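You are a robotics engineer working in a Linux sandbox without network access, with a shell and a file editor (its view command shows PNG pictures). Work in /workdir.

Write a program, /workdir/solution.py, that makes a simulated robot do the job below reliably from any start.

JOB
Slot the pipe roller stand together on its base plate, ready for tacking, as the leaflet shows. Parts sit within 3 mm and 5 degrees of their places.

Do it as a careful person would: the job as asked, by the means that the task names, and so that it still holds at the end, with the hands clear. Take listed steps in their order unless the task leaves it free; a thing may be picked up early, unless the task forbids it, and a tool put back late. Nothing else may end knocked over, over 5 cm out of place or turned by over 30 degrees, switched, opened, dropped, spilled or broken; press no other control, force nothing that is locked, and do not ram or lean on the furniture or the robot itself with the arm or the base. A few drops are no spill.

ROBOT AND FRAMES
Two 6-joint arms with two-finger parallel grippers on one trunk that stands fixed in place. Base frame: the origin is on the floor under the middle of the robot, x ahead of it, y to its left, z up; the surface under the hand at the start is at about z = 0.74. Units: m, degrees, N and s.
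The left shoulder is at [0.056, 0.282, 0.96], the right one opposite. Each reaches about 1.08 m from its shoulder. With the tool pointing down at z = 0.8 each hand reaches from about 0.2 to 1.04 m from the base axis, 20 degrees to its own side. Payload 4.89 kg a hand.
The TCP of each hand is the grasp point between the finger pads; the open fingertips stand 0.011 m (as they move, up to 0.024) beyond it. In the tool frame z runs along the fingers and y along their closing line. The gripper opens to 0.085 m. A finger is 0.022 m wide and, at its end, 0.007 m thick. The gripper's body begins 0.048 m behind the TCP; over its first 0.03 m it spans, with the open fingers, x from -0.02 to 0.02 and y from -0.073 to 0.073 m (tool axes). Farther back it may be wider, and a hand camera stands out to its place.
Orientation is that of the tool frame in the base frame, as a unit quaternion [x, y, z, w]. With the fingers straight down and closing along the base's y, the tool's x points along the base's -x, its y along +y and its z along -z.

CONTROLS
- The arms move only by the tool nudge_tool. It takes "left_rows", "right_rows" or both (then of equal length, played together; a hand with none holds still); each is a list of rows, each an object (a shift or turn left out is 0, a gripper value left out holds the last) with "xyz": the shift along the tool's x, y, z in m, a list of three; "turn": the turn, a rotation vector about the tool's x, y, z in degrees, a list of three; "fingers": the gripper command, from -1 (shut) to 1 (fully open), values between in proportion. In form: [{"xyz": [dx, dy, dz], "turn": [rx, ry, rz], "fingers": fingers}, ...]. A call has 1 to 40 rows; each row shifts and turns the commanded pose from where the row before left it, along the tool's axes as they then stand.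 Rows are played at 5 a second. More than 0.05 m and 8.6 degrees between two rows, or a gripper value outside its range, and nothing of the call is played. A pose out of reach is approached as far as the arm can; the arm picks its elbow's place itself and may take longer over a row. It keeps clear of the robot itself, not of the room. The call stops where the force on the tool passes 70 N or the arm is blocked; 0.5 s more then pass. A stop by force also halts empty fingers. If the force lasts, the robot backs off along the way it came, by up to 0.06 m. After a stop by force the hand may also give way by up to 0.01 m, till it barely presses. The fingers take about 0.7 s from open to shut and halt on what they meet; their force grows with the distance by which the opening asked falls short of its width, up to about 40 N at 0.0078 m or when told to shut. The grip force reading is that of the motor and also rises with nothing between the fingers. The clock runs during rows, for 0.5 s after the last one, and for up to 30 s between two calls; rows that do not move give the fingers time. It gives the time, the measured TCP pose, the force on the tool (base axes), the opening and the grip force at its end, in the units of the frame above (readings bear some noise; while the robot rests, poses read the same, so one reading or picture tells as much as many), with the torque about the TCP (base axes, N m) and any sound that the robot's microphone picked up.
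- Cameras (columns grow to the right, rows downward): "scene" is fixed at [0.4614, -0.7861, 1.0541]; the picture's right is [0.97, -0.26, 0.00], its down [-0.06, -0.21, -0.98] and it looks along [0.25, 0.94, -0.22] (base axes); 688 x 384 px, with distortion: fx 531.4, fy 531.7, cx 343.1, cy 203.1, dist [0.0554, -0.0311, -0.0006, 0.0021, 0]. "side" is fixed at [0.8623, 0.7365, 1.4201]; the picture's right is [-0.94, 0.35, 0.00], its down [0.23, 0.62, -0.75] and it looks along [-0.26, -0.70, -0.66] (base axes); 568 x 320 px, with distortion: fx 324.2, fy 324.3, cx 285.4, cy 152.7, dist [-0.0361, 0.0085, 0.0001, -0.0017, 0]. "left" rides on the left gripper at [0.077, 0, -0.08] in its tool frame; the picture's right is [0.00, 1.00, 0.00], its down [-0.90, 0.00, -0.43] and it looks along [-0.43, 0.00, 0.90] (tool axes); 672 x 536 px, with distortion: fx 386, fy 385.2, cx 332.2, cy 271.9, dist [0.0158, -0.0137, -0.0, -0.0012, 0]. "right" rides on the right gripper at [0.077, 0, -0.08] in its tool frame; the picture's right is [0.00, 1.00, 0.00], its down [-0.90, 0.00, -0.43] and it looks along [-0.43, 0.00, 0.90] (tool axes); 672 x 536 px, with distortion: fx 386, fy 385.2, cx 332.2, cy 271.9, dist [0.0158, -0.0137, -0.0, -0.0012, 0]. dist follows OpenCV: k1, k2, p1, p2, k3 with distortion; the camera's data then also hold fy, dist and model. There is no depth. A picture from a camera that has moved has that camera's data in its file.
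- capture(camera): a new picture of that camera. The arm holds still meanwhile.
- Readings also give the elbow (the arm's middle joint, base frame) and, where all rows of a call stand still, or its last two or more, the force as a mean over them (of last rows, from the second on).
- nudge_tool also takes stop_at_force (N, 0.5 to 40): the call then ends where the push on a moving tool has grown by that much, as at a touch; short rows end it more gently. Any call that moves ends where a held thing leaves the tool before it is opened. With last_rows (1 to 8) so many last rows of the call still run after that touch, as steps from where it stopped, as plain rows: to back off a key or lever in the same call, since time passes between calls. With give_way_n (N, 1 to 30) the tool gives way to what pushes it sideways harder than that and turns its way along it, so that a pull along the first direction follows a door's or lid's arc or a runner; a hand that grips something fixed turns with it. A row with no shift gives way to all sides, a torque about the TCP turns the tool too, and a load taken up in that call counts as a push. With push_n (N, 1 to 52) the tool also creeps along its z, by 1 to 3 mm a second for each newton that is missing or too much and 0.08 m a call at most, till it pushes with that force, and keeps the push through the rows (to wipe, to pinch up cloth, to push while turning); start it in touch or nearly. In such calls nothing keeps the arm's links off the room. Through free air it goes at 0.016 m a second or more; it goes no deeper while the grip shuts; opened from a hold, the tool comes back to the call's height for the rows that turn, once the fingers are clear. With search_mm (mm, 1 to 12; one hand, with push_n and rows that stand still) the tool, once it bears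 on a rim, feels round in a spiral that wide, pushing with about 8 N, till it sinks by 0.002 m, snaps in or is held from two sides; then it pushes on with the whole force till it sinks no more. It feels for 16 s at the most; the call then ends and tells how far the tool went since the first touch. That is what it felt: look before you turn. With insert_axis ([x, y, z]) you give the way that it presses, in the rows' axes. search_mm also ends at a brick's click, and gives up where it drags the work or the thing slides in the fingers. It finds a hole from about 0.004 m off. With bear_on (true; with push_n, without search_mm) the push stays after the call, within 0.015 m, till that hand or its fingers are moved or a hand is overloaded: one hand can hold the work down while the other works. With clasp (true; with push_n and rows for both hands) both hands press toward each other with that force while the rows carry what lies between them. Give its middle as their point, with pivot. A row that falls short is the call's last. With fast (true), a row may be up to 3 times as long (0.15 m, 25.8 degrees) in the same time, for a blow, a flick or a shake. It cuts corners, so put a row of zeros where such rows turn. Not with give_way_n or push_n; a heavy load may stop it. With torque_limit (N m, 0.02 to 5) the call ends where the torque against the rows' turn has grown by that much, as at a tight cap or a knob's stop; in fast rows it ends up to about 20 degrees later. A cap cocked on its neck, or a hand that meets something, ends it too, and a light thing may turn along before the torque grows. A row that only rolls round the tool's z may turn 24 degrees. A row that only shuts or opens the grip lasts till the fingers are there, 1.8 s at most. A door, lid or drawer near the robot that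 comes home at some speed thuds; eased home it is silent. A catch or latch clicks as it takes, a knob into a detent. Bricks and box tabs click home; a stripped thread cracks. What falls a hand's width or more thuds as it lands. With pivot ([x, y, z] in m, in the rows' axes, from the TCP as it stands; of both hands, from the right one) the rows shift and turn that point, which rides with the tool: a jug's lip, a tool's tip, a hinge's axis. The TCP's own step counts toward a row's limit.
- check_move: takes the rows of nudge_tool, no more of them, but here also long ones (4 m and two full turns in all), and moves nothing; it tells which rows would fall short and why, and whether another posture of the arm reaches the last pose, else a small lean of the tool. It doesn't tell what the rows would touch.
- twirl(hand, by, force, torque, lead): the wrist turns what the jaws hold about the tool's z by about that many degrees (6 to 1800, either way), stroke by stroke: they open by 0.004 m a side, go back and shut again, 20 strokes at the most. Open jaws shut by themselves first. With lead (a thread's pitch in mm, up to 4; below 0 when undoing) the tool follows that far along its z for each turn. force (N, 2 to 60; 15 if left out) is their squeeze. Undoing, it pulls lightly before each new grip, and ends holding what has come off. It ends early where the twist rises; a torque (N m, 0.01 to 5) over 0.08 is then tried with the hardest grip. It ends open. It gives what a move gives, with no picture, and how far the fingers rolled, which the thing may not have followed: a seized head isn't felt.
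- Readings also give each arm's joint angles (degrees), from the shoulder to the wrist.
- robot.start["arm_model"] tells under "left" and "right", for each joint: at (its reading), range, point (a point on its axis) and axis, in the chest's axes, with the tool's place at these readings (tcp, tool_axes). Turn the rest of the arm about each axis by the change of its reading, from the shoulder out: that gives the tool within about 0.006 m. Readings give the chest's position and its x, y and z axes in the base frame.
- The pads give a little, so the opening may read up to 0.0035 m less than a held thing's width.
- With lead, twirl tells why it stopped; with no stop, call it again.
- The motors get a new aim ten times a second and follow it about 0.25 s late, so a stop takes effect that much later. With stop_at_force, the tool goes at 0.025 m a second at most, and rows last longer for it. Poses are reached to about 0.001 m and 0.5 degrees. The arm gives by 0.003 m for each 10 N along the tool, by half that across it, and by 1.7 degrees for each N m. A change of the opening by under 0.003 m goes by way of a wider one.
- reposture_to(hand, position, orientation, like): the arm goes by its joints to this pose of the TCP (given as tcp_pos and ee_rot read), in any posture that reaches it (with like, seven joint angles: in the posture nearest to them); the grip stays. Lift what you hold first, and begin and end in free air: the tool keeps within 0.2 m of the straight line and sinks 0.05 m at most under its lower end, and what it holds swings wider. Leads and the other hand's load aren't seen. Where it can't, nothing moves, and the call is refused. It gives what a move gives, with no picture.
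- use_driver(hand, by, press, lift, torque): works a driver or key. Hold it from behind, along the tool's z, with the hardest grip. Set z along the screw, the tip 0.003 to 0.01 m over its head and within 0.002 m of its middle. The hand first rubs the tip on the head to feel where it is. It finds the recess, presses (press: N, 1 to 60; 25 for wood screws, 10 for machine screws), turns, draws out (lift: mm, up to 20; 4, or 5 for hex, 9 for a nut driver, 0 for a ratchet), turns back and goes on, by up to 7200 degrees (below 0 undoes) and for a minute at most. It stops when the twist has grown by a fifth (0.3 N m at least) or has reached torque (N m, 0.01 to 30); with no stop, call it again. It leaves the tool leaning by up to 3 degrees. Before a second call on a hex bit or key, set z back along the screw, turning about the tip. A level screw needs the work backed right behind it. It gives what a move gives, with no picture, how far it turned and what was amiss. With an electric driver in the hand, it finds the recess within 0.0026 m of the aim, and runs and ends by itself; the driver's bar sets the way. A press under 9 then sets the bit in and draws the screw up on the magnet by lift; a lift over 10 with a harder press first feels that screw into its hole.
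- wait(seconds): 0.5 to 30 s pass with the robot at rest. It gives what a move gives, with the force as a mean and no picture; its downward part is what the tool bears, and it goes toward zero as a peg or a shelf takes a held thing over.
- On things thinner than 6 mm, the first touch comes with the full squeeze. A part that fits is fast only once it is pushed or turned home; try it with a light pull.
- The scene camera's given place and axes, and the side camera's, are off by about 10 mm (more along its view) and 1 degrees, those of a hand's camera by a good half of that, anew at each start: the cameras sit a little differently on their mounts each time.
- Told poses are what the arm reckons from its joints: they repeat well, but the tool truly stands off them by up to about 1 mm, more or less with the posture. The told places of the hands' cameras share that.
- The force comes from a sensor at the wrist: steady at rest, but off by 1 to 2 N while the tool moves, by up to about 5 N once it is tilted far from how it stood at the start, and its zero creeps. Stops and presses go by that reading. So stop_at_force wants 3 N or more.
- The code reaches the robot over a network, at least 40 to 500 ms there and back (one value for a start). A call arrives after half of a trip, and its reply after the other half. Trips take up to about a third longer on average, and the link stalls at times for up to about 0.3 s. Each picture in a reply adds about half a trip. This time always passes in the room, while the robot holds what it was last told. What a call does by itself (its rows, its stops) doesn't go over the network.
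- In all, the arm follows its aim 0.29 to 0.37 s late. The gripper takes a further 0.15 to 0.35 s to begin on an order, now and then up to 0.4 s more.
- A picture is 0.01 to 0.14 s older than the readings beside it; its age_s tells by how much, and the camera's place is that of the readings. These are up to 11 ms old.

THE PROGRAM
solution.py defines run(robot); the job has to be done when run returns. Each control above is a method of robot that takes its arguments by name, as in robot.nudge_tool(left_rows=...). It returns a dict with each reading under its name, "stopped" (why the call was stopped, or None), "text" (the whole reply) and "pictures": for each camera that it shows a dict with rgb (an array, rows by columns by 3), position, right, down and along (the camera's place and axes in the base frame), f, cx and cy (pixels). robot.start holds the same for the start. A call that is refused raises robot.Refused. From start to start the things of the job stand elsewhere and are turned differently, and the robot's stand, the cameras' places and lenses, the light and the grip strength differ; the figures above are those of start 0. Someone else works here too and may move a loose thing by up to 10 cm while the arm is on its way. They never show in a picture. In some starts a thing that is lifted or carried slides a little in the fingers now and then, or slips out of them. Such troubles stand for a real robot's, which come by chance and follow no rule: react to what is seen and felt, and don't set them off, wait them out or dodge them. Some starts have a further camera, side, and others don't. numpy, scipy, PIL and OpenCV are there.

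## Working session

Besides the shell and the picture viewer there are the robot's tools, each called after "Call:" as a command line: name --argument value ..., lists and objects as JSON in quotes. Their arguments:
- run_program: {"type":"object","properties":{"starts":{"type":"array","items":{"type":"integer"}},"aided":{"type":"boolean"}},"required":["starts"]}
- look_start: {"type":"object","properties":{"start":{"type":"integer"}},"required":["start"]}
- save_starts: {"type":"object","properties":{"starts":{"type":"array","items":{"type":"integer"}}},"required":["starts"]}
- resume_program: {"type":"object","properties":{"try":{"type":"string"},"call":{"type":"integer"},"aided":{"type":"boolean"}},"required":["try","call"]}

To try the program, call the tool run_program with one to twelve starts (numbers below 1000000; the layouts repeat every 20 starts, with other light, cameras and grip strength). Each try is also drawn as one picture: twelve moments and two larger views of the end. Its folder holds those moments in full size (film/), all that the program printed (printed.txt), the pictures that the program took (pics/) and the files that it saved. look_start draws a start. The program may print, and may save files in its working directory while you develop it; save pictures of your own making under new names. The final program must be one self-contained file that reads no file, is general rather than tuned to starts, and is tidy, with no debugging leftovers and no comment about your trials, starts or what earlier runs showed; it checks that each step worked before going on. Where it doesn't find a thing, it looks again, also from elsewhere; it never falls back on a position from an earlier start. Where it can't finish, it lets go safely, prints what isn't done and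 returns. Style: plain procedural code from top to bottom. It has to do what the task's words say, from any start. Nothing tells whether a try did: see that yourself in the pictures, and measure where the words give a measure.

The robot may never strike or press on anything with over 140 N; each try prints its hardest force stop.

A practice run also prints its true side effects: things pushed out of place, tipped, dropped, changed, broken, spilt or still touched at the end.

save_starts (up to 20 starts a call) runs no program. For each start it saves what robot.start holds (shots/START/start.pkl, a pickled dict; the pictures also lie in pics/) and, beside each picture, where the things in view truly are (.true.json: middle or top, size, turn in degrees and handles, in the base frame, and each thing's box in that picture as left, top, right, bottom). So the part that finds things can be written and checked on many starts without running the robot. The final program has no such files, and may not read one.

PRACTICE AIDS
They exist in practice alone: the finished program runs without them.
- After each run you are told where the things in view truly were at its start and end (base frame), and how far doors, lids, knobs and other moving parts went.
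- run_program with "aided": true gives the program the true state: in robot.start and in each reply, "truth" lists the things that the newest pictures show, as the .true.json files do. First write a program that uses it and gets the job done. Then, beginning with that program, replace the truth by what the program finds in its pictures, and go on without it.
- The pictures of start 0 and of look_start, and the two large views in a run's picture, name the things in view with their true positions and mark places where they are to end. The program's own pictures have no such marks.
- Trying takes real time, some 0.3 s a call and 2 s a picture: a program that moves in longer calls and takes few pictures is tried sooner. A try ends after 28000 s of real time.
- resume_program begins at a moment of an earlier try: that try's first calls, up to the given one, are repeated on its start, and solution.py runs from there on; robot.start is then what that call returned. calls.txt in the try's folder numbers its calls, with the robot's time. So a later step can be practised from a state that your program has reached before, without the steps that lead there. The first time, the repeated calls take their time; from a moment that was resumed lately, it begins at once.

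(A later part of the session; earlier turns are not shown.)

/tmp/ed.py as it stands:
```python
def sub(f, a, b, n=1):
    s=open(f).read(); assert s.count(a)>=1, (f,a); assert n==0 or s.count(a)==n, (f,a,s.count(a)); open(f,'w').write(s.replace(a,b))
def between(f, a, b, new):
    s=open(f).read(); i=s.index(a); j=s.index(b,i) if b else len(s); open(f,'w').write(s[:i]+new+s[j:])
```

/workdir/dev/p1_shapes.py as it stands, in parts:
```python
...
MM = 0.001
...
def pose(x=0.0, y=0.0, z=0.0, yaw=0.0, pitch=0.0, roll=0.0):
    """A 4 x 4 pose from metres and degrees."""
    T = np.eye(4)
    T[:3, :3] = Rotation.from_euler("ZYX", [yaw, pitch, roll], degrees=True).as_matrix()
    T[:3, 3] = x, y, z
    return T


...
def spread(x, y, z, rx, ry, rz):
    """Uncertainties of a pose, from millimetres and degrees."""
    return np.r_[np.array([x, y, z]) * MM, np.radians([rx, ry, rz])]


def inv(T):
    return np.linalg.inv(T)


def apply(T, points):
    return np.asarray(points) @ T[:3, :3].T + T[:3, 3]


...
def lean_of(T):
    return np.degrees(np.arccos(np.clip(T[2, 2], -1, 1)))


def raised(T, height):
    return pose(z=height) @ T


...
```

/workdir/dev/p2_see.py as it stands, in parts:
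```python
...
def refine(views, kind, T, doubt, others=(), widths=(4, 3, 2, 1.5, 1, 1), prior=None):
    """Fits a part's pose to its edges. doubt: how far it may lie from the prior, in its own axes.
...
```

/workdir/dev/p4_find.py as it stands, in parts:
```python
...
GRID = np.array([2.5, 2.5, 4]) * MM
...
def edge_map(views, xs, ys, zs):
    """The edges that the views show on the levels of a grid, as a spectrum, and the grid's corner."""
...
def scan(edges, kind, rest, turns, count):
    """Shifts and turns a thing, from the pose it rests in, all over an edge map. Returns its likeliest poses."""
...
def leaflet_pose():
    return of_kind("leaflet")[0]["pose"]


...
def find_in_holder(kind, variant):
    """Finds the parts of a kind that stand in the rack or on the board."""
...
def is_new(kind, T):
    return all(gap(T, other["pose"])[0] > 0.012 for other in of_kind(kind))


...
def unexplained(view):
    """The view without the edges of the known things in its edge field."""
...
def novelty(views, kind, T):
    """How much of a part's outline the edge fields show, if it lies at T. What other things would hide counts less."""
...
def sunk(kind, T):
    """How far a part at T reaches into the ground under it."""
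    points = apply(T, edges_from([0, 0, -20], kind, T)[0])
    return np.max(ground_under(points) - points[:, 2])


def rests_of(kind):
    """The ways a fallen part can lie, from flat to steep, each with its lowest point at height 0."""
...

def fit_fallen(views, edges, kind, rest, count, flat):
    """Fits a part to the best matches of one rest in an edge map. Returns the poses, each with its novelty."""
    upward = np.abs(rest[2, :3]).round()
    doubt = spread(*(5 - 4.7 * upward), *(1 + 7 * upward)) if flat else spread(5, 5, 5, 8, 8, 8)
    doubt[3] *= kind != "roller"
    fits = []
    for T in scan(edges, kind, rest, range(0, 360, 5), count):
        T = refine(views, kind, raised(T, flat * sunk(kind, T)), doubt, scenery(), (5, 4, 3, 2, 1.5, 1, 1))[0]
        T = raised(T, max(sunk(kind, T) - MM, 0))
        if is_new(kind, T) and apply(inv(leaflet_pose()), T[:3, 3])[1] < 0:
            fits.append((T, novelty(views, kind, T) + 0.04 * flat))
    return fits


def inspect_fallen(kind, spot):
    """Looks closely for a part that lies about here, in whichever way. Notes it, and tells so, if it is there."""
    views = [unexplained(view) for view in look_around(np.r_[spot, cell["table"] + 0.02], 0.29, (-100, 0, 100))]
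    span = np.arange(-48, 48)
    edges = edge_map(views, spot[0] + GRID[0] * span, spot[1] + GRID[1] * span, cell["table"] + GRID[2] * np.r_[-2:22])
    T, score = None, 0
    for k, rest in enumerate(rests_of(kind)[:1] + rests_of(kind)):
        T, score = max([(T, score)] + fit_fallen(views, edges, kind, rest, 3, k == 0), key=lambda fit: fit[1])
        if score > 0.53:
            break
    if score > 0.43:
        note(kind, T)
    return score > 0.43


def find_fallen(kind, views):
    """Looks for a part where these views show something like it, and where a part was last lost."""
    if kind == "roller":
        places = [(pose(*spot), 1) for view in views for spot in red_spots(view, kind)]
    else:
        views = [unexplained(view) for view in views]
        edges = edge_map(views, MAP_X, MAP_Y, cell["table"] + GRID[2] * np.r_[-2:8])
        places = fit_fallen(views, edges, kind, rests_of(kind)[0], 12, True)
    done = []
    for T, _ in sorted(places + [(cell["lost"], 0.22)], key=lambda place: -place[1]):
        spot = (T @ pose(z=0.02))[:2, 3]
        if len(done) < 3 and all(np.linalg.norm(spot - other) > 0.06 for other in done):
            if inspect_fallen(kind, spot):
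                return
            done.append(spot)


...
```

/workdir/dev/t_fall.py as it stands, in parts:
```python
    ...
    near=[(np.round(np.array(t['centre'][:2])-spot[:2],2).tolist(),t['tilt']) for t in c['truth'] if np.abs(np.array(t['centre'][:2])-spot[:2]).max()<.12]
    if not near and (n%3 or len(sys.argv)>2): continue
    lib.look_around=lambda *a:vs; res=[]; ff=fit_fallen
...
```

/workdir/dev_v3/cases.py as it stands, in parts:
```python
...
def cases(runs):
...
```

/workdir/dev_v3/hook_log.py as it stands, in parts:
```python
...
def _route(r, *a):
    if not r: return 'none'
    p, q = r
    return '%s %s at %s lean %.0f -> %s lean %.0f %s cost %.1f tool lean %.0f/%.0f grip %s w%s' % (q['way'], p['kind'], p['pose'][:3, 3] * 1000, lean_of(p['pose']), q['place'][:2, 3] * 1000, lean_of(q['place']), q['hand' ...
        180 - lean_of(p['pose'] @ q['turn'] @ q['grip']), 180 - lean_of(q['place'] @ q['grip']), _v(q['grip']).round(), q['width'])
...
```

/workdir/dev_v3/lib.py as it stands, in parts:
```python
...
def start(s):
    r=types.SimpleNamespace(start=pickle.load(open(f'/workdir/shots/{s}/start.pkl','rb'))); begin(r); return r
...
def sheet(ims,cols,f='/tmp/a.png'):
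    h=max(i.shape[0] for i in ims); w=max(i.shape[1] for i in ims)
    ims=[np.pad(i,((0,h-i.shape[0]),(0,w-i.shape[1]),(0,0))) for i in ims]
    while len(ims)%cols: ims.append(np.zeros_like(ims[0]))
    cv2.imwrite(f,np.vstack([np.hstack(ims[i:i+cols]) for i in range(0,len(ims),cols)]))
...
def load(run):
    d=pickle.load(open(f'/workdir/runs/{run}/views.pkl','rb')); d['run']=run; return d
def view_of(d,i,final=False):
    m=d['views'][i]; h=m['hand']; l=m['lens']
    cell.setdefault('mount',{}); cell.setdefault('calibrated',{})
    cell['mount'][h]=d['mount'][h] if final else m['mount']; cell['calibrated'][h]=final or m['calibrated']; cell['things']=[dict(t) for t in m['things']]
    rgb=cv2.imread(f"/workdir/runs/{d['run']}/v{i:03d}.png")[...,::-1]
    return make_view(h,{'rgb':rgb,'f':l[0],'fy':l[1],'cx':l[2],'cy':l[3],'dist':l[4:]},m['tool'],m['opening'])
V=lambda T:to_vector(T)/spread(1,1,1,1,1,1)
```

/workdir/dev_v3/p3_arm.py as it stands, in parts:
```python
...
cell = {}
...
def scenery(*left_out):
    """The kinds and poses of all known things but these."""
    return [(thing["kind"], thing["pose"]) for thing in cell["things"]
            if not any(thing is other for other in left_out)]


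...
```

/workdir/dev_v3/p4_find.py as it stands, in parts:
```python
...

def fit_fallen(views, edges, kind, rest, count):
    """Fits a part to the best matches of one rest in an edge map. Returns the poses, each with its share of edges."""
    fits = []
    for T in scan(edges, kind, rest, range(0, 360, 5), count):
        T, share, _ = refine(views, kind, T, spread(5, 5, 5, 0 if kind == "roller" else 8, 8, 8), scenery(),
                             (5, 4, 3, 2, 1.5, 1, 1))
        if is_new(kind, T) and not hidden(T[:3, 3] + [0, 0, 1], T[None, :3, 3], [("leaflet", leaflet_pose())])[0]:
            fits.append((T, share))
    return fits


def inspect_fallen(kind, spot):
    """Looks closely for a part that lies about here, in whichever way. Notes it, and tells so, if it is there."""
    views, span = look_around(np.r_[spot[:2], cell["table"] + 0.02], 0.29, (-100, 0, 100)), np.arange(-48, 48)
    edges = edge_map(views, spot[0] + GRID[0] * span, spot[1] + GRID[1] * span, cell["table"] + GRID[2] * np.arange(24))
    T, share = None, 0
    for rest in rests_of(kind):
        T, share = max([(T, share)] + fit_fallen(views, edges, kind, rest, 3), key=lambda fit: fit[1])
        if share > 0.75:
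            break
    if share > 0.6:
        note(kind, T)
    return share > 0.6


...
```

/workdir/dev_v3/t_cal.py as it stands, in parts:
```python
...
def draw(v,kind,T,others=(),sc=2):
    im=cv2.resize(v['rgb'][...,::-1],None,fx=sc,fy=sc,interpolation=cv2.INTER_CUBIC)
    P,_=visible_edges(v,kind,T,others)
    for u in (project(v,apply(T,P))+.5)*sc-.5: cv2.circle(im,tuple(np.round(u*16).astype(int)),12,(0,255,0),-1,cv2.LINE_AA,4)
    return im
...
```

```bash
cd /workdir/dev; cat > /tmp/t.py <<'EOF'
import sys; sys.path.insert(0,'/workdir/dev')
from cases import *
c=[c for c in cases(['013_start200']) if c['i']==145][0]; print(c['truth'],c['spot'])
start(0); vs=[view_of(c['d'],145+k) for k in range(3)]; t=c['truth'][0]
T=pose(*t['centre'],t['yaw']+90); print(apply(inv(leaflet_pose()),T[:3,3]))
us=[unexplained(v) for v in vs]
print(novelty(us,'roller',T), refine(vs,'roller',T,spread(5,5,5,0,8,8),scenery())[1])
sheet([draw(v,[('roller',T),('leaflet',leaflet_pose())],scenery()[:1],sc=.8) for v in vs],3)
EOF
python /tmp/t.py
```

```text
[{'name': 'orange roller', 'centre': [0.869, -0.047, 0.765], 'size': [0.05, 0.05, 0.076], 'yaw': 63.0, 'tilt': 90, 'foot_top_z': [0.737, 0.793]}, {'name': 'orange roller', 'centre': [0.623, 0.111, 0.847], 'size': [0.05, 0.05, 0.076], 'yaw': -163.0, 'tilt': 90, 'foot_top_z': [0.821, 0.873]}, {'name': 'roller stand leaflet', 'centre': [0.987, 0.095, 0.873], 'size': [0.42, 0.193, 0.265], 'yaw': -88.0, 'tilt': 0, 'foot_top_z': [0.74, 1.005]}] [0.64 0.1  0.8 ]
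[ 0.14 -0.02  0.02]
0.3341794873074198 0.7952522039413452
```

View /tmp/a.png

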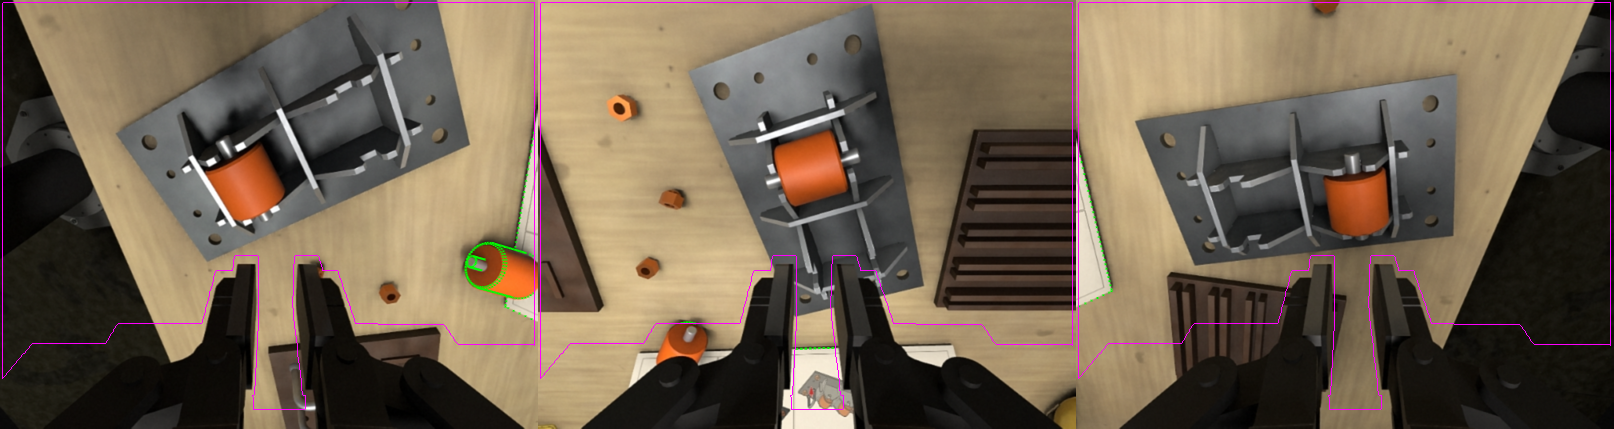

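```bash
cd /workdir/dev; cat > t_hold.py <<'EOF'
from lib import *
import sys,re,lib
runs=sorted(os.path.basename(r) for r in glob.glob('/workdir/runs/01[013]_*') if os.path.exists(r+'/views.pkl'))
off={'web':.0185,'cheek':.0305,'handle':.0265,'roller':0}
lib.travel=lambda *a:None
loc=locate
for run in runs[int(sys.argv[1])::2]:
    d=load(run); start(0); L=open(f'/workdir/runs/{run}/log.txt').read().split('\n'); line=run[1:3]+'/'+run[-3:]; n=0
    for k,l in enumerate(L):
        m=re.search(r'find_in_holder (\w+)',l)
        if not m or m[1] not in sys.argv[2:]: continue
        kind=m[1]; i=int([re.search(r'locate v(\d+)',x)[1] for x in L[:k] if 'locate v' in x][-1]); n+=1
        if n>4: continue
        v=view_of(d,i); lib.look=lambda h:v; tr=[t for t in d['views'][i]['truth'] or [] if kind in t['name']]; out=[]
        def l2(view,k2,*a):
            r=loc(view,k2,*a)
            if k2==kind and r[1]>.45:
                e=min([np.linalg.norm((r[0]@pose(z=off[kind]))[:2,3]-t['centre'][:2]) for t in tr],default=-.001)*1000
                out.append('%.2f/%.2f%s'%(r[1],novelty([unexplained(view)],kind,r[0]),'' if 0<=e<2.5 else '(e%.0f)'%e))
            return r
        lib.locate=l2; lib.find_in_holder(kind,0)
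        line+=f' | {kind[0]} '+' '.join(out)
    print(line,flush=True)
EOF
export OMP_NUM_THREADS=1; time (python t_hold.py 0 handle web > /tmp/a0 2>&1 & python t_hold.py 1 handle web > /tmp/a1 2>&1; wait); cat /tmp/a0 /tmp/a1 | sort
```

```text
10/104 | h 0.81/0.55 0.78/0.55 | w 0.95/0.56 0.92/0.66 0.93/0.42
10/105 | h 0.70/0.52 0.80/0.52 | w 0.92/0.54 0.89/0.61 0.92/0.41
10/106 | h 0.67/0.52 0.80/0.54 | w 0.95/0.54 0.88/0.60 0.95/0.41
10/107 | h 0.69/0.54 0.77/0.52 | w 0.93/0.55 0.90/0.64 0.91/0.42 | w 0.88/0.19 0.46/0.12(e32) 0.48/0.12(e33) 0.45/0.11(e34)
10/108 | h 0.69/0.50 0.72/0.50 | w 0.93/0.54 0.92/0.66 0.92/0.41 | w 0.93/0.54 0.91/0.64 0.53/0.12(e53) 0.53/0.12(e54) 0.49/0.10(e55) 0.53/0.11(e55) 0.60/0.15(e28)
10/110 | h 0.80/0.61 0.83/0.58 | w 0.94/0.55 0.90/0.65 0.93/0.41
10/111 | h 0.71/0.54 0.77/0.54 | w 0.95/0.54 0.89/0.63 0.91/0.43
10/112 | h 0.72/0.52 0.82/0.53 | w 0.90/0.50 0.89/0.65 0.87/0.41
10/114 | h 0.65/0.51 0.80/0.51 | w 0.92/0.55 0.89/0.64 0.92/0.42
10/115 | h 0.73/0.53 0.80/0.53 | w 0.95/0.55 0.90/0.63 0.94/0.42
10/116 | h 0.78/0.51 0.72/0.52 | w 0.91/0.65 0.96/0.54 0.88/0.39
10/117 | h 0.76/0.56 0.80/0.58 | w 0.95/0.55 0.91/0.64 0.92/0.42
11/105 | w 0.92/0.54 0.89/0.62 0.91/0.41 | h 0.71/0.54 0.68/0.49
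11/106 | w 0.92/0.55 0.89/0.62 0.94/0.42 | h 0.70/0.53 0.81/0.54
11/107 | w 0.92/0.53 0.91/0.65 0.93/0.42 | h 0.68/0.53 0.79/0.54
11/108 | w 0.94/0.51 0.90/0.65 0.93/0.42 | h 0.69/0.52 0.72/0.47 | h  | h 
11/114 | w 0.91/0.53 0.89/0.62 0.91/0.41 | h 0.71/0.53 0.76/0.52 | w 0.89/0.38 | w 0.84/0.07(e83)
11/121 | w 0.91/0.66 0.94/0.53 0.89/0.43 | h 0.68/0.51 0.67/0.47
11/123 | w 0.93/0.51 0.91/0.66 0.92/0.41 | h 0.79/0.53 0.70/0.51
11/125 | w 0.94/0.51 0.91/0.64 0.92/0.41 | h 0.64/0.52 0.78/0.50
11/130 | w 0.93/0.54 0.90/0.64 0.93/0.43 | h 0.78/0.59 0.82/0.57 | w 0.95/0.42
11/134 | w 0.92/0.52 0.90/0.63 0.88/0.40 | h 0.51/0.51 0.62/0.49 0.48/0.47(e5) | w 0.89/0.32 0.91/0.53 0.88/0.39 | h 0.78/0.59
11/137 | w 0.93/0.53 0.90/0.63 0.92/0.42 | h 0.74/0.50 0.56/0.48 | h 0.82/0.63
11/139 | w 0.92/0.58 0.94/0.51 0.85/0.52 | h 0.63/0.49 0.75/0.49
13/200 | w 0.94/0.53 0.91/0.65 0.94/0.42 | h 0.80/0.57 0.83/0.57 | w 0.99/0.02 0.91/0.16 0.45/0.31(e10) 0.47/0.19(e16) 0.49/0.16(e29) 0.50/0.19(e20) | w 0.91/0.66 0.93/0.43 0.62/0.28(e17) 0.69/0.23(e15)
13/201 | w 0.93/0.53 0.89/0.64 0.93/0.42 | h 0.64/0.50 0.75/0.53 | w 0.96/0.02 0.92/0.42 0.57/0.07(e32) 0.49/0.05(e36) 0.49/0.11(e32) 0.48/0.05(e35) 0.46/0.09(e35) | h 0.46/0.23(e35)
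13/202 | w 0.92/0.46 0.89/0.66 0.87/0.42 | h 0.78/0.54 0.59/0.49 | w 0.76/0.04 0.89/0.40 0.49/0.04(e37) 0.47/0.05(e35) | h 0.86/0.64
13/203 | w 0.92/0.51 0.86/0.60 0.86/0.40 | h 0.61/0.53 0.73/0.48 | w 0.92/0.02 0.86/0.38 0.82/0.14 | h 
13/204 | w 0.91/0.51 0.86/0.65 0.90/0.41 | h 0.73/0.57 0.80/0.55 | w 0.91/0.02 0.64/0.34 0.53/0.20(e6) 0.47/0.16(e10) 0.49/0.21(e19) | w 0.64/0.26 0.53/0.13(e8) 0.56/0.07(e14)
13/205 | w 0.90/0.62 0.92/0.46 0.80/0.47 | h 0.76/0.53 0.66/0.49 | w 0.88/0.36 0.87/0.51 0.86/0.39 | w 0.86/0.37 0.80/0.10(e44) 0.82/0.12
13/206 | w 0.94/0.52 0.91/0.65 0.92/0.43 | h 0.63/0.48 0.60/0.49 | w 0.92/0.53 0.90/0.32 0.93/0.41 | w 0.96/0.03 0.91/0.16 0.51/0.13(e33) 0.48/0.12(e31)
13/207 | w 0.95/0.53 0.90/0.65 0.94/0.43 | h 0.82/0.59 0.84/0.57 | w 0.81/0.11(e44) 0.87/0.15 0.86/0.27 | w 0.91/0.47 0.50/0.12(e95) 0.50/0.11(e95)
real	0m36.896s
user	1m9.945s
sys	0m1.740s
```

```bash
cd /workdir/dev; cat > /tmp/t.py <<'EOF'
import sys; sys.path.insert(0,'/workdir/dev')
from cases import *
ims=[]
for run,i in (('013_start207',76),('013_start200',82)):
    c=[c for c in cases([run]) if c['i']==i][0]; print(c['truth'],c['spot'])
    start(0); vs=[view_of(c['d'],i+k) for k in range(3)]; print([(t['kind'],(t['pose'][:3,3]*1000).round(),'seat' in t) for t in cell['things'] if t['kind'] in('web','cheek')])
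    t=min(c['truth'],key=lambda t:np.linalg.norm(t['centre'][:2]-c['spot'][:2]))
    T=pose(*t['centre'],t['yaw'])@pose(z=-.0185)
    us=[unexplained(v) for v in vs]
    U,s,_=refine(vs,'web',T,spread(5,5,5,8,8,8),scenery())
    print(novelty(us,'web',U),s,V(inv(T)@U),is_new('web',U))
    ims+=[draw(v,[('web',U)],scenery(),sc=.8) for v in vs]
sheet(ims,3)
EOF
python /tmp/t.py
```

```text
[{'name': 'cross web', 'centre': [0.636, 0.17, 0.765], 'size': [0.136, 0.005, 0.051], 'yaw': 173.0, 'tilt': 0, 'foot_top_z': [0.74, 0.791]}, {'name': 'cross web', 'centre': [0.618, 0.3, 0.775], 'size': [0.136, 0.005, 0.051], 'yaw': -90.0, 'tilt': 0, 'foot_top_z': [0.75, 0.801]}, {'name': 'cross web', 'centre': [0.684, 0.062, 0.852], 'size': [0.136, 0.005, 0.051], 'yaw': 93.0, 'tilt': 0, 'foot_top_z': [0.827, 0.878]}, {'name': 'cross web', 'centre': [0.684, 0.063, 0.816], 'size': [0.136, 0.005, 0.051], 'yaw': 93.0, 'tilt': 0, 'foot_top_z': [0.791, 0.842]}] [0.58 0.3  0.78]
[('cheek', array([602.,  87., 748.]), True), ('cheek', array([605.,  31., 748.]), True), ('web', array([683.,  63., 748.]), True), ('web', array([658., 304., 757.]), False)]
0.0704665651779787 0.42170679569244385 [-0.68 -2.93  2.43 -4.43 -0.11 -0.16] True
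[{'name': 'cross web', 'centre': [0.707, 0.341, 0.791], 'size': [0.136, 0.005, 0.051], 'yaw': -98.0, 'tilt': 0, 'foot_top_z': [0.766, 0.817]}] [0.65 0.32 0.74]
[('cheek', array([660., 151., 748.]), True), ('cheek', array([677.,  97., 748.]), True), ('web', array([668., 349., 757.]), False), ('web', array([626., 349., 756.]), False)]
0.3376509562574734 0.862816333770752 [ 1.67  0.3  -0.01  0.21  0.03 -0.01] True
```

View /tmp/a.png

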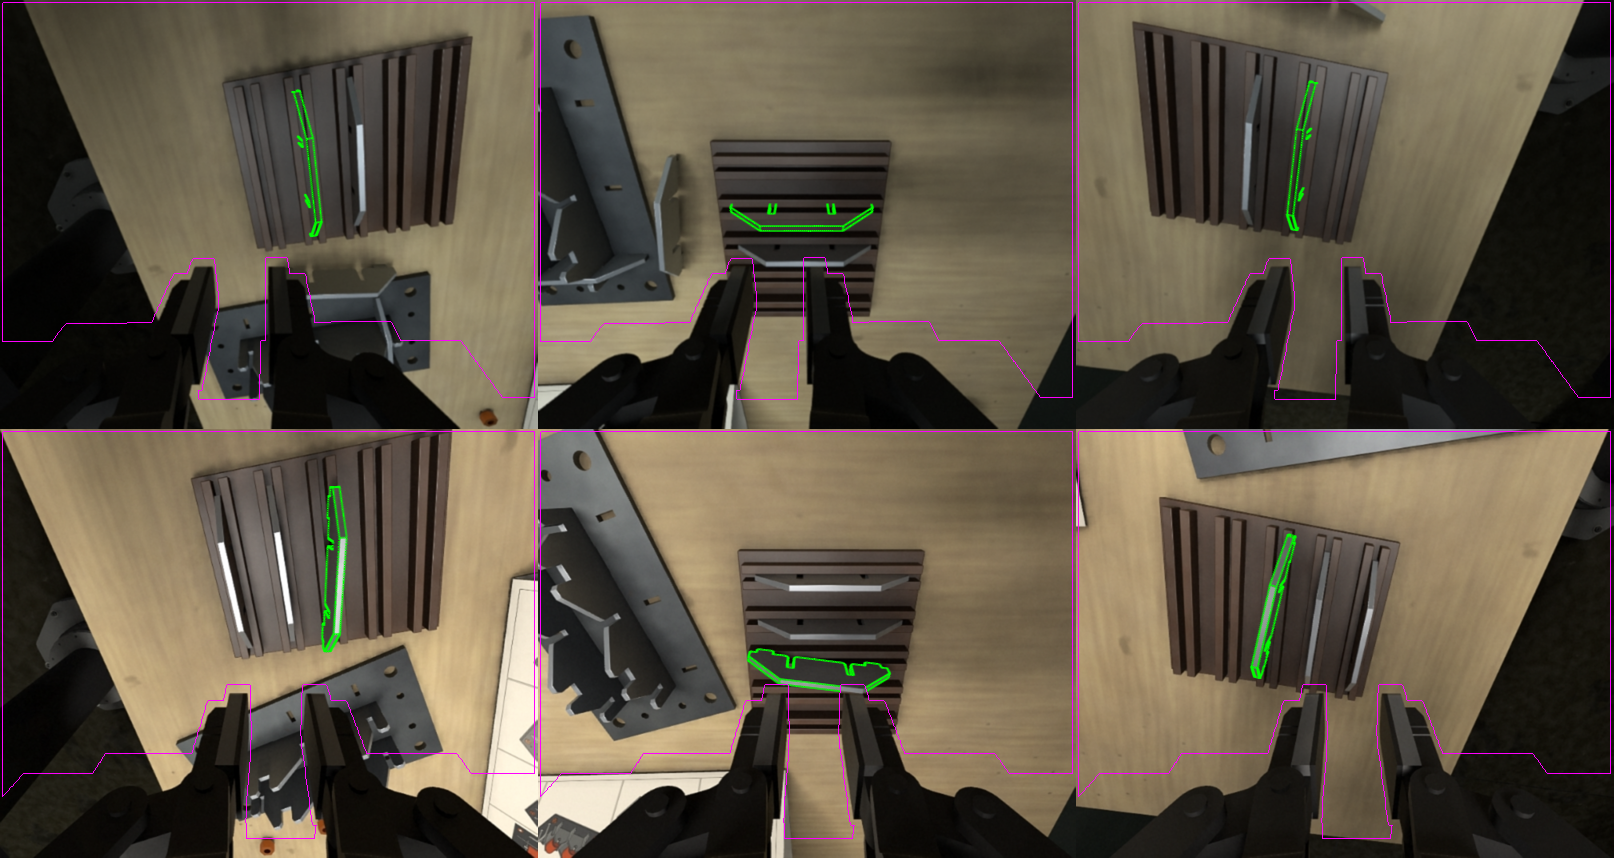

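```bash
cd /workdir/dev; cat > /tmp/e1.py <<'EOF'
import sys; sys.path.insert(0,'/tmp')
from ed import *
sub('p4_find.py','Returns the poses, each with its novelty.','Returns the poses, each with a score.')
sub('p4_find.py','''        T = refine(views, kind, raised(T, flat * sunk(kind, T)), doubt, scenery(), (5, 4, 3, 2, 1.5, 1, 1))[0]''',
'''        T, share, _ = refine(views, kind, raised(T, flat * sunk(kind, T)), doubt, scenery(), (5, 4, 3, 2, 1.5, 1, 1))''')
sub('p4_find.py','fits.append((T, novelty(views, kind, T) + 0.04 * flat))','fits.append((T, 0.7 * novelty(views, kind, T) + 0.3 * share + 0.04 * flat))')
sub('p4_find.py','if score > 0.53:','if score > 0.57:')
sub('p4_find.py','score > 0.43','score > 0.47',2)
sub('p4_find.py','''        places = fit_fallen(views, edges, kind, rests_of(kind)[0], 12, True)
''','''        places = (fit_fallen(views, edges, kind, rests_of(kind)[0], 10, True)
                  + fit_fallen(views, edges, kind, pose(z=7 * MM), 6, False))
''')
sub('p4_find.py','(cell["lost"], 0.22)','(cell["lost"], 0.4)')
EOF
python /tmp/e1.py; export OMP_NUM_THREADS=1
sed -i 's/    if not near and (n%3 or len(sys.argv)>2): continue/    if not near and n%2: continue/' t_fall.py
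sed -i 's/rest in enumerate(rests_of(kind)\[:1\]/rest in enumerate(rests_of(kind)[:1]/' p4_find.py
(python t_fall.py 0 > /tmp/a0 2>&1 & python t_fall.py 1 > /tmp/a1 2>&1; wait); cat /tmp/a0 /tmp/a1 | sort -k3,3 -k1,1 -k2n | cut -c1-100
```

```text
Still running in the background as job /tmp/bash_jobs.1000/4e04bb2c7f41 (pid 5634).
```

```bash
cat /tmp/bash_jobs.1000/4e04bb2c7f41/stdout /tmp/bash_jobs.1000/4e04bb2c7f41/stderr
```

```text
200 40 cheek FOUND n0.69 e1.1 l90 [([0.0, 0.08], 0), ([0.01, -0.0], 90)] 2s
202 52 cheek FOUND n0.62 e1.0 l90 [([-0.01, -0.0], 90)] 2s
203 40 cheek FOUND n0.58 e1.1 l0 [([-0.0, -0.0], 0)] 5s
205 40 cheek FOUND n0.71 e1.4 l90 [([0.01, 0.0], 90)] 1s
205 66 cheek FOUND n0.69 e1.4 l90 [([0.04, 0.0], 90)] 2s
206 52 cheek ----- n0.26 e440.4 l91 [] 53s
206 55 cheek ----- n0.26 e28.5 l33 [([0.0, -0.01], 4)] 67s
206 58 cheek ----- n0.26 e196.2 l110 [([0.02, -0.11], 4)] 48s
207 40 cheek FOUND n0.73 e0.8 l84 [([-0.01, 0.01], 84)] 2s
200 223 handle ----- n0.19 e400.1 l121 [] 48s
200 238 handle FOUND n0.61 e0.9 l92 [([-0.05, -0.04], 93)] 1s
200 241 handle ----- n0.24 e166.9 l119 [] 46s
200 254 handle ----- n0.00 e991.4 l0 [] 41s
200 294 handle ----- n0.23 e384.3 l54 [] 47s
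200 300 handle ----- n0.00 e597.5 l79 [] 40s
201 144 handle ----- n0.25 e529.0 l90 [] 47s
201 154 handle FOUND n0.55 e2.2 l93 [([0.05, 0.09], 91), ([0.01, 0.01], 93)] 48s
201 177 handle ----- n0.25 e541.2 l53 [] 48s
201 203 handle ----- n0.27 e292.6 l90 [] 50s
201 216 handle ----- n0.00 e764.4 l89 [] 42s
202 134 handle ----- n0.30 e192.0 l135 [] 47s
202 174 handle ----- n0.25 e637.3 l90 [] 50s
202 177 handle FOUND n0.61 e1.2 l91 [([0.01, 0.01], 91)] 1s
203 102 handle ----- n0.21 e62.9 l65 [] 45s
204 173 handle ----- n0.01 e638.8 l91 [] 46s
204 176 handle FOUND n0.62 e0.8 l0 [([0.0, 0.02], 0)] 4s
204 179 handle ----- n0.43 e513.7 l42 [] 49s
204 241 handle ----- n0.00 e1024.3 l0 [] 45s
205 368 handle FOUND n0.58 e0.7 l92 [([-0.0, -0.04], 93)] 1s
205 371 handle FOUND n0.57 e1.2 l90 [([0.01, -0.01], 93)] 47s
205 405 handle ----- n0.22 e652.5 l90 [] 43s
205 430 handle ----- n0.00 e1064.7 l0 [] 35s
206 342 handle FOUND n0.65 e1.9 l89 [([0.0, 0.0], 90)] 1s
206 345 handle FOUND n0.61 e1.6 l88 [([0.09, -0.02], 90)] 1s
206 360 handle ----- n0.24 e90.4 l89 [([-0.07, -0.09], 0), ([-0.07, -0.09], 0)] 35s
207 227 handle FOUND n0.63 e0.4 l0 [([-0.0, 0.0], 0)] 4s
200 121 roller ----- n0.15 e292.0 l0 [] 6s
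200 145 roller ----- n0.16 e74.8 l0 [([-0.02, 0.01], 90)] 6s
200 196 roller ----- n0.16 e411.0 l5 [] 6s
204 141 roller FOUND n0.63 e0.5 l0 [([0.07, -0.08], 90), ([-0.0, 0.0], 90)] 1s
205 251 roller ----- n0.16 e42.6 l22 [([0.01, -0.1], 90)] 5s
205 254 roller ----- n0.21 e416.9 l0 [] 6s
205 278 roller FOUND n0.63 e0.6 l0 [([0.0, 0.0], 90)] 1s
205 312 roller FOUND n0.57 e0.6 l0 [([0.01, 0.02], 90), ([-0.0, 0.0], 90), ([-0.0, -0.0], 90), ([0.0
206 261 roller FOUND n0.63 e0.7 l24 [([0.0, 0.0], 91), ([-0.0, -0.0], 91), ([0.01, -0.0], 65)] 2s
206 291 roller FOUND n0.71 e0.8 l34 [([-0.0, -0.0], 90), ([-0.0, -0.0], 90), ([0.0, 0.0], 57)] 3s
207 125 roller FOUND n0.65 e1.2 l0 [] 1s
207 131 roller ----- n0.17 e391.4 l2 [] 5s
207 168 roller ----- n0.11 e477.4 l1 [] 6s
200 63 web ----- n0.32 e63.6 l33 [([0.0, 0.01], 0), ([-0.0, 0.0], 0)] 53s
200 82 web ----- n0.39 e53.7 l42 [([0.06, 0.02], 0)] 53s
201 66 web FOUND n0.69 e1.2 l91 [([-0.0, -0.0], 89)] 1s
202 75 web FOUND n0.61 e1.1 l0 [([-0.0, 0.0], 0)] 4s
204 60 web FOUND n0.59 e0.9 l59 [([-0.02, 0.01], 0), ([0.02, 0.01], 0), ([-0.0, 0.0], 58), ([0.02, 0
207 76 web ----- n0.40 e65.0 l40 [([0.04, -0.0], 0)] 35s
```

```bash
cd /workdir/dev; cat > /tmp/t.py <<'EOF'
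import sys; sys.path.insert(0,'/workdir/dev')
from cases import *
ims=[]
for run,i in (('013_start206',55),('013_start200',82)):
    c=[c for c in cases([run]) if c['i']==i][0]; kind=c['kind']; spot=c['spot']
    start(0); vs=[view_of(c['d'],i+k) for k in range(3)]
    t=min(c['truth'],key=lambda t:np.linalg.norm(t['centre'][:2]-c['spot'][:2])); print(t)
    T=pose(*t['centre'],t['yaw'])@pose(z=-c['off'])
    us=[unexplained(v) for v in vs]
    U,s,_=refine(vs,kind,T,spread(5,5,5,8,8,8),scenery())
    print(novelty(us,kind,U),s,V(inv(T)@U),is_new(kind,U),sunk(kind,U))
    span = np.arange(-48, 48)
    edges = edge_map(us, spot[0] + GRID[0] * span, spot[1] + GRID[1] * span, cell["table"] + GRID[2] * np.r_[-2:22])
    for rest in rests_of(kind)[:8]:
        print('lean %.0f'%lean_of(rest),[V(inv(U)@S)[[0,1,2,5]].round().tolist() for S in scan(edges,kind,rest,range(0,360,5),3)])
    ims+=[draw(v,[(kind,U)],scenery(),sc=.8) for v in vs]
sheet(ims,3)
EOF
python /tmp/t.py
```

```text
{'name': 'notched side cheek', 'centre': [0.646, 0.283, 0.79], 'size': [0.19, 0.005, 0.075], 'yaw': -89.0, 'tilt': 4, 'foot_top_z': [0.745, 0.835]}
0.5008640437739817 0.8146889805793762 [-2.78 -0.31 -0.21  0.12  4.42  0.08] True 0.00020294039899637628
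lean 90 [[7.0, 3.0, -24.0, 3.0], [-30.0, 1.0, -27.0, 3.0], [-77.0, 2.0, -31.0, 3.0]]
lean 75 [[-39.0, -81.0, -22.0, -79.0], [0.0, 3.0, 69.0, 2.0], [-83.0, -113.0, -13.0, -75.0]]
lean 105 [[-3.0, 1.0, 81.0, 3.0], [15.0, 3.0, 74.0, 3.0], [-35.0, 1.0, 70.0, 3.0]]
lean 0 [[5.0, 3.0, -20.0, 4.0], [-13.0, 3.0, -21.0, -176.0], [22.0, 5.0, -19.0, 4.0]]
lean 90 [[-3.0, 3.0, 85.0, 11.0], [18.0, 3.0, 67.0, 11.0], [-41.0, 1.0, 78.0, 11.0]]
lean 90 [[6.0, 3.0, 22.0, -6.0], [27.0, 0.0, 84.0, -6.0], [-13.0, 3.0, 44.0, -6.0]]
lean 60 [[3.0, 1.0, 71.0, 6.0], [100.0, -1.0, 78.0, 1.0], [-75.0, 2.0, -27.0, 1.0]]
lean 120 [[2.0, 3.0, 73.0, 4.0], [-120.0, 3.0, 64.0, 4.0], [25.0, 0.0, 75.0, 4.0]]
{'name': 'cross web', 'centre': [0.707, 0.341, 0.791], 'size': [0.136, 0.005, 0.051], 'yaw': -98.0, 'tilt': 0, 'foot_top_z': [0.766, 0.817]}
0.3376509562574734 0.862816333770752 [ 1.67  0.3  -0.01  0.21  0.03 -0.01] True -0.015425356652621791
lean 90 [[10.0, -8.0, -22.0, -123.0], [28.0, 40.0, -26.0, 6.0], [45.0, -3.0, -26.0, -123.0]]
lean 75 [[10.0, -8.0, -28.0, -137.0], [-27.0, -13.0, -28.0, -137.0], [29.0, 38.0, -28.0, 7.0]]
lean 105 [[3.0, -11.0, -3.0, -106.0], [16.0, 36.0, -19.0, 6.0], [-32.0, -14.0, -19.0, -106.0]]
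lean 0 [[-19.0, -14.0, -17.0, 8.0], [-2.0, -12.0, -17.0, 8.0], [-10.0, 25.0, -2.0, -172.0]]
lean 90 [[20.0, -6.0, -25.0, -117.0], [36.0, 39.0, -21.0, 11.0], [14.0, 36.0, -21.0, 11.0]]
lean 90 [[5.0, -8.0, -21.0, 123.0], [11.0, 38.0, -25.0, 2.0], [-11.0, 32.0, -17.0, 2.0]]
lean 60 [[10.0, -5.0, -35.0, -150.0], [-22.0, -12.0, -23.0, -150.0], [37.0, -1.0, 57.0, -150.0]]
lean 120 [[11.0, 36.0, 76.0, 5.0], [-6.0, 33.0, 76.0, 5.0], [29.0, 38.0, 76.0, 5.0]]
```

```bash
cd /workdir/dev; cat > /tmp/e1.py <<'EOF'
import sys; sys.path.insert(0,'/tmp')
from ed import *
between('p4_find.py','def fit_fallen(','def inspect_fallen(','''def fit_fallen(views, edges, kind, rest, count):
    """Fits a part to the best matches of one rest in an edge map, as they are and set down on the ground.

    Returns the poses, each with a score.
    """
    upward, fits = np.abs(rest[2, :3]), []
    for guess, grounded in product(scan(edges, kind, rest, range(0, 360, 5), count), (False, True)):
        doubt = spread(*(5 - 4.6 * upward), *(1.2 + 7 * upward)) if grounded else spread(5, 5, 5, 8, 8, 8)
        doubt[3] *= kind != "roller"
        T, share, _ = refine(views, kind, raised(guess, grounded * sunk(kind, guess)), doubt, scenery(),
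                             (5, 4, 3, 2, 1.5, 1, 1))
        T = raised(T, max(sunk(kind, T) - MM, 0))
        if is_new(kind, T) and apply(inv(leaflet_pose()), T[:3, 3])[1] < 0:
            fits.append((T, 0.7 * novelty(views, kind, T) + 0.3 * share + 0.03 * grounded))
    return fits


''')
sub('p4_find.py','''    for k, rest in enumerate(rests_of(kind)[:1] + rests_of(kind)):
        T, score = max([(T, score)] + fit_fallen(views, edges, kind, rest, 3, k == 0), key=lambda fit: fit[1])''','''    for rest in rests_of(kind):
        T, score = max([(T, score)] + fit_fallen(views, edges, kind, rest, 3), key=lambda fit: fit[1])''')
sub('p4_find.py','''        places = (fit_fallen(views, edges, kind, rests_of(kind)[0], 10, True)
                  + fit_fallen(views, edges, kind, pose(z=7 * MM), 6, False))
''','''        places = fit_fallen(views, edges, kind, rests_of(kind)[0], 10) + fit_fallen(views, edges, kind, np.eye(4), 6)
''')
sub('p4_find.py','if score > 0.57:','if score > 0.56:')
sub('p4_find.py','score > 0.47','score > 0.48',2)
EOF
python /tmp/e1.py; export OMP_NUM_THREADS=1
sed -i 's/    if not near and n%2: continue/    if not near or (c["run"][-3:],c["i"]) in (("206",58),("206",360),("200",63),("207",76),("200",82)): continue/' t_fall.py
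(timeout 500 python t_fall.py 0 > /tmp/a0 2>&1 & timeout 500 python t_fall.py 1 > /tmp/a1 2>&1; wait); cat /tmp/a0 /tmp/a1 | sort -k3,3 -k1,1 -k2n | cut -c1-100
```

```text
200 40 cheek FOUND n0.69 e1.1 l90 [([0.0, 0.08], 0), ([0.01, -0.0], 90)] 2s
202 52 cheek FOUND n0.62 e1.0 l90 [([-0.01, -0.0], 90)] 2s
203 40 cheek FOUND n0.61 e1.0 l0 [([-0.0, -0.0], 0)] 7s
205 40 cheek FOUND n0.70 e1.4 l90 [([0.01, 0.0], 90)] 2s
205 66 cheek FOUND n0.68 e1.4 l90 [([0.04, 0.0], 90)] 2s
206 55 cheek ----- n0.31 e4.4 l2 [([0.0, -0.01], 4)] 110s
207 40 cheek FOUND n0.73 e0.8 l84 [([-0.01, 0.01], 84)] 2s
200 238 handle FOUND n0.60 e0.9 l92 [([-0.05, -0.04], 93)] 2s
201 154 handle FOUND n0.54 e2.2 l93 [([0.05, 0.09], 91), ([0.01, 0.01], 93)] 70s
202 177 handle FOUND n0.60 e1.1 l91 [([0.01, 0.01], 91)] 2s
204 176 handle FOUND n0.65 e1.1 l0 [([0.0, 0.02], 0)] 5s
205 368 handle FOUND n0.57 e0.7 l92 [([-0.0, -0.04], 93)] 1s
205 371 handle FOUND n0.56 e2.5 l91 [([0.01, -0.01], 93)] 1s
206 342 handle FOUND n0.64 e1.8 l89 [([0.0, 0.0], 90)] 2s
206 345 handle FOUND n0.60 e1.5 l88 [([0.09, -0.02], 90)] 2s
207 227 handle FOUND n0.65 e1.0 l0 [([-0.0, 0.0], 0)] 5s
200 145 roller ----- n0.17 e104.6 l33 [([-0.02, 0.01], 90)] 7s
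204 141 roller FOUND n0.62 e0.5 l0 [([0.07, -0.08], 90), ([-0.0, 0.0], 90)] 1s
205 251 roller ----- n0.16 e42.6 l22 [([0.01, -0.1], 90)] 7s
205 278 roller FOUND n0.62 e0.6 l0 [([0.0, 0.0], 90)] 1s
205 312 roller FOUND n0.56 e0.6 l0 [([0.01, 0.02], 90), ([-0.0, 0.0], 90), ([-0.0, -0.0], 90), ([0.0
206 261 roller FOUND n0.63 e0.7 l24 [([0.0, 0.0], 91), ([-0.0, -0.0], 91), ([0.01, -0.0], 65)] 2s
206 291 roller FOUND n0.71 e0.8 l34 [([-0.0, -0.0], 90), ([-0.0, -0.0], 90), ([0.0, 0.0], 57)] 4s
201 66 web FOUND n0.70 e0.5 l91 [([-0.0, -0.0], 89)] 2s
202 75 web FOUND n0.63 e1.1 l0 [([-0.0, 0.0], 0)] 5s
204 60 web FOUND n0.59 e0.9 l59 [([-0.02, 0.01], 0), ([0.02, 0.01], 0), ([-0.0, 0.0], 58), ([0.02, 0
```

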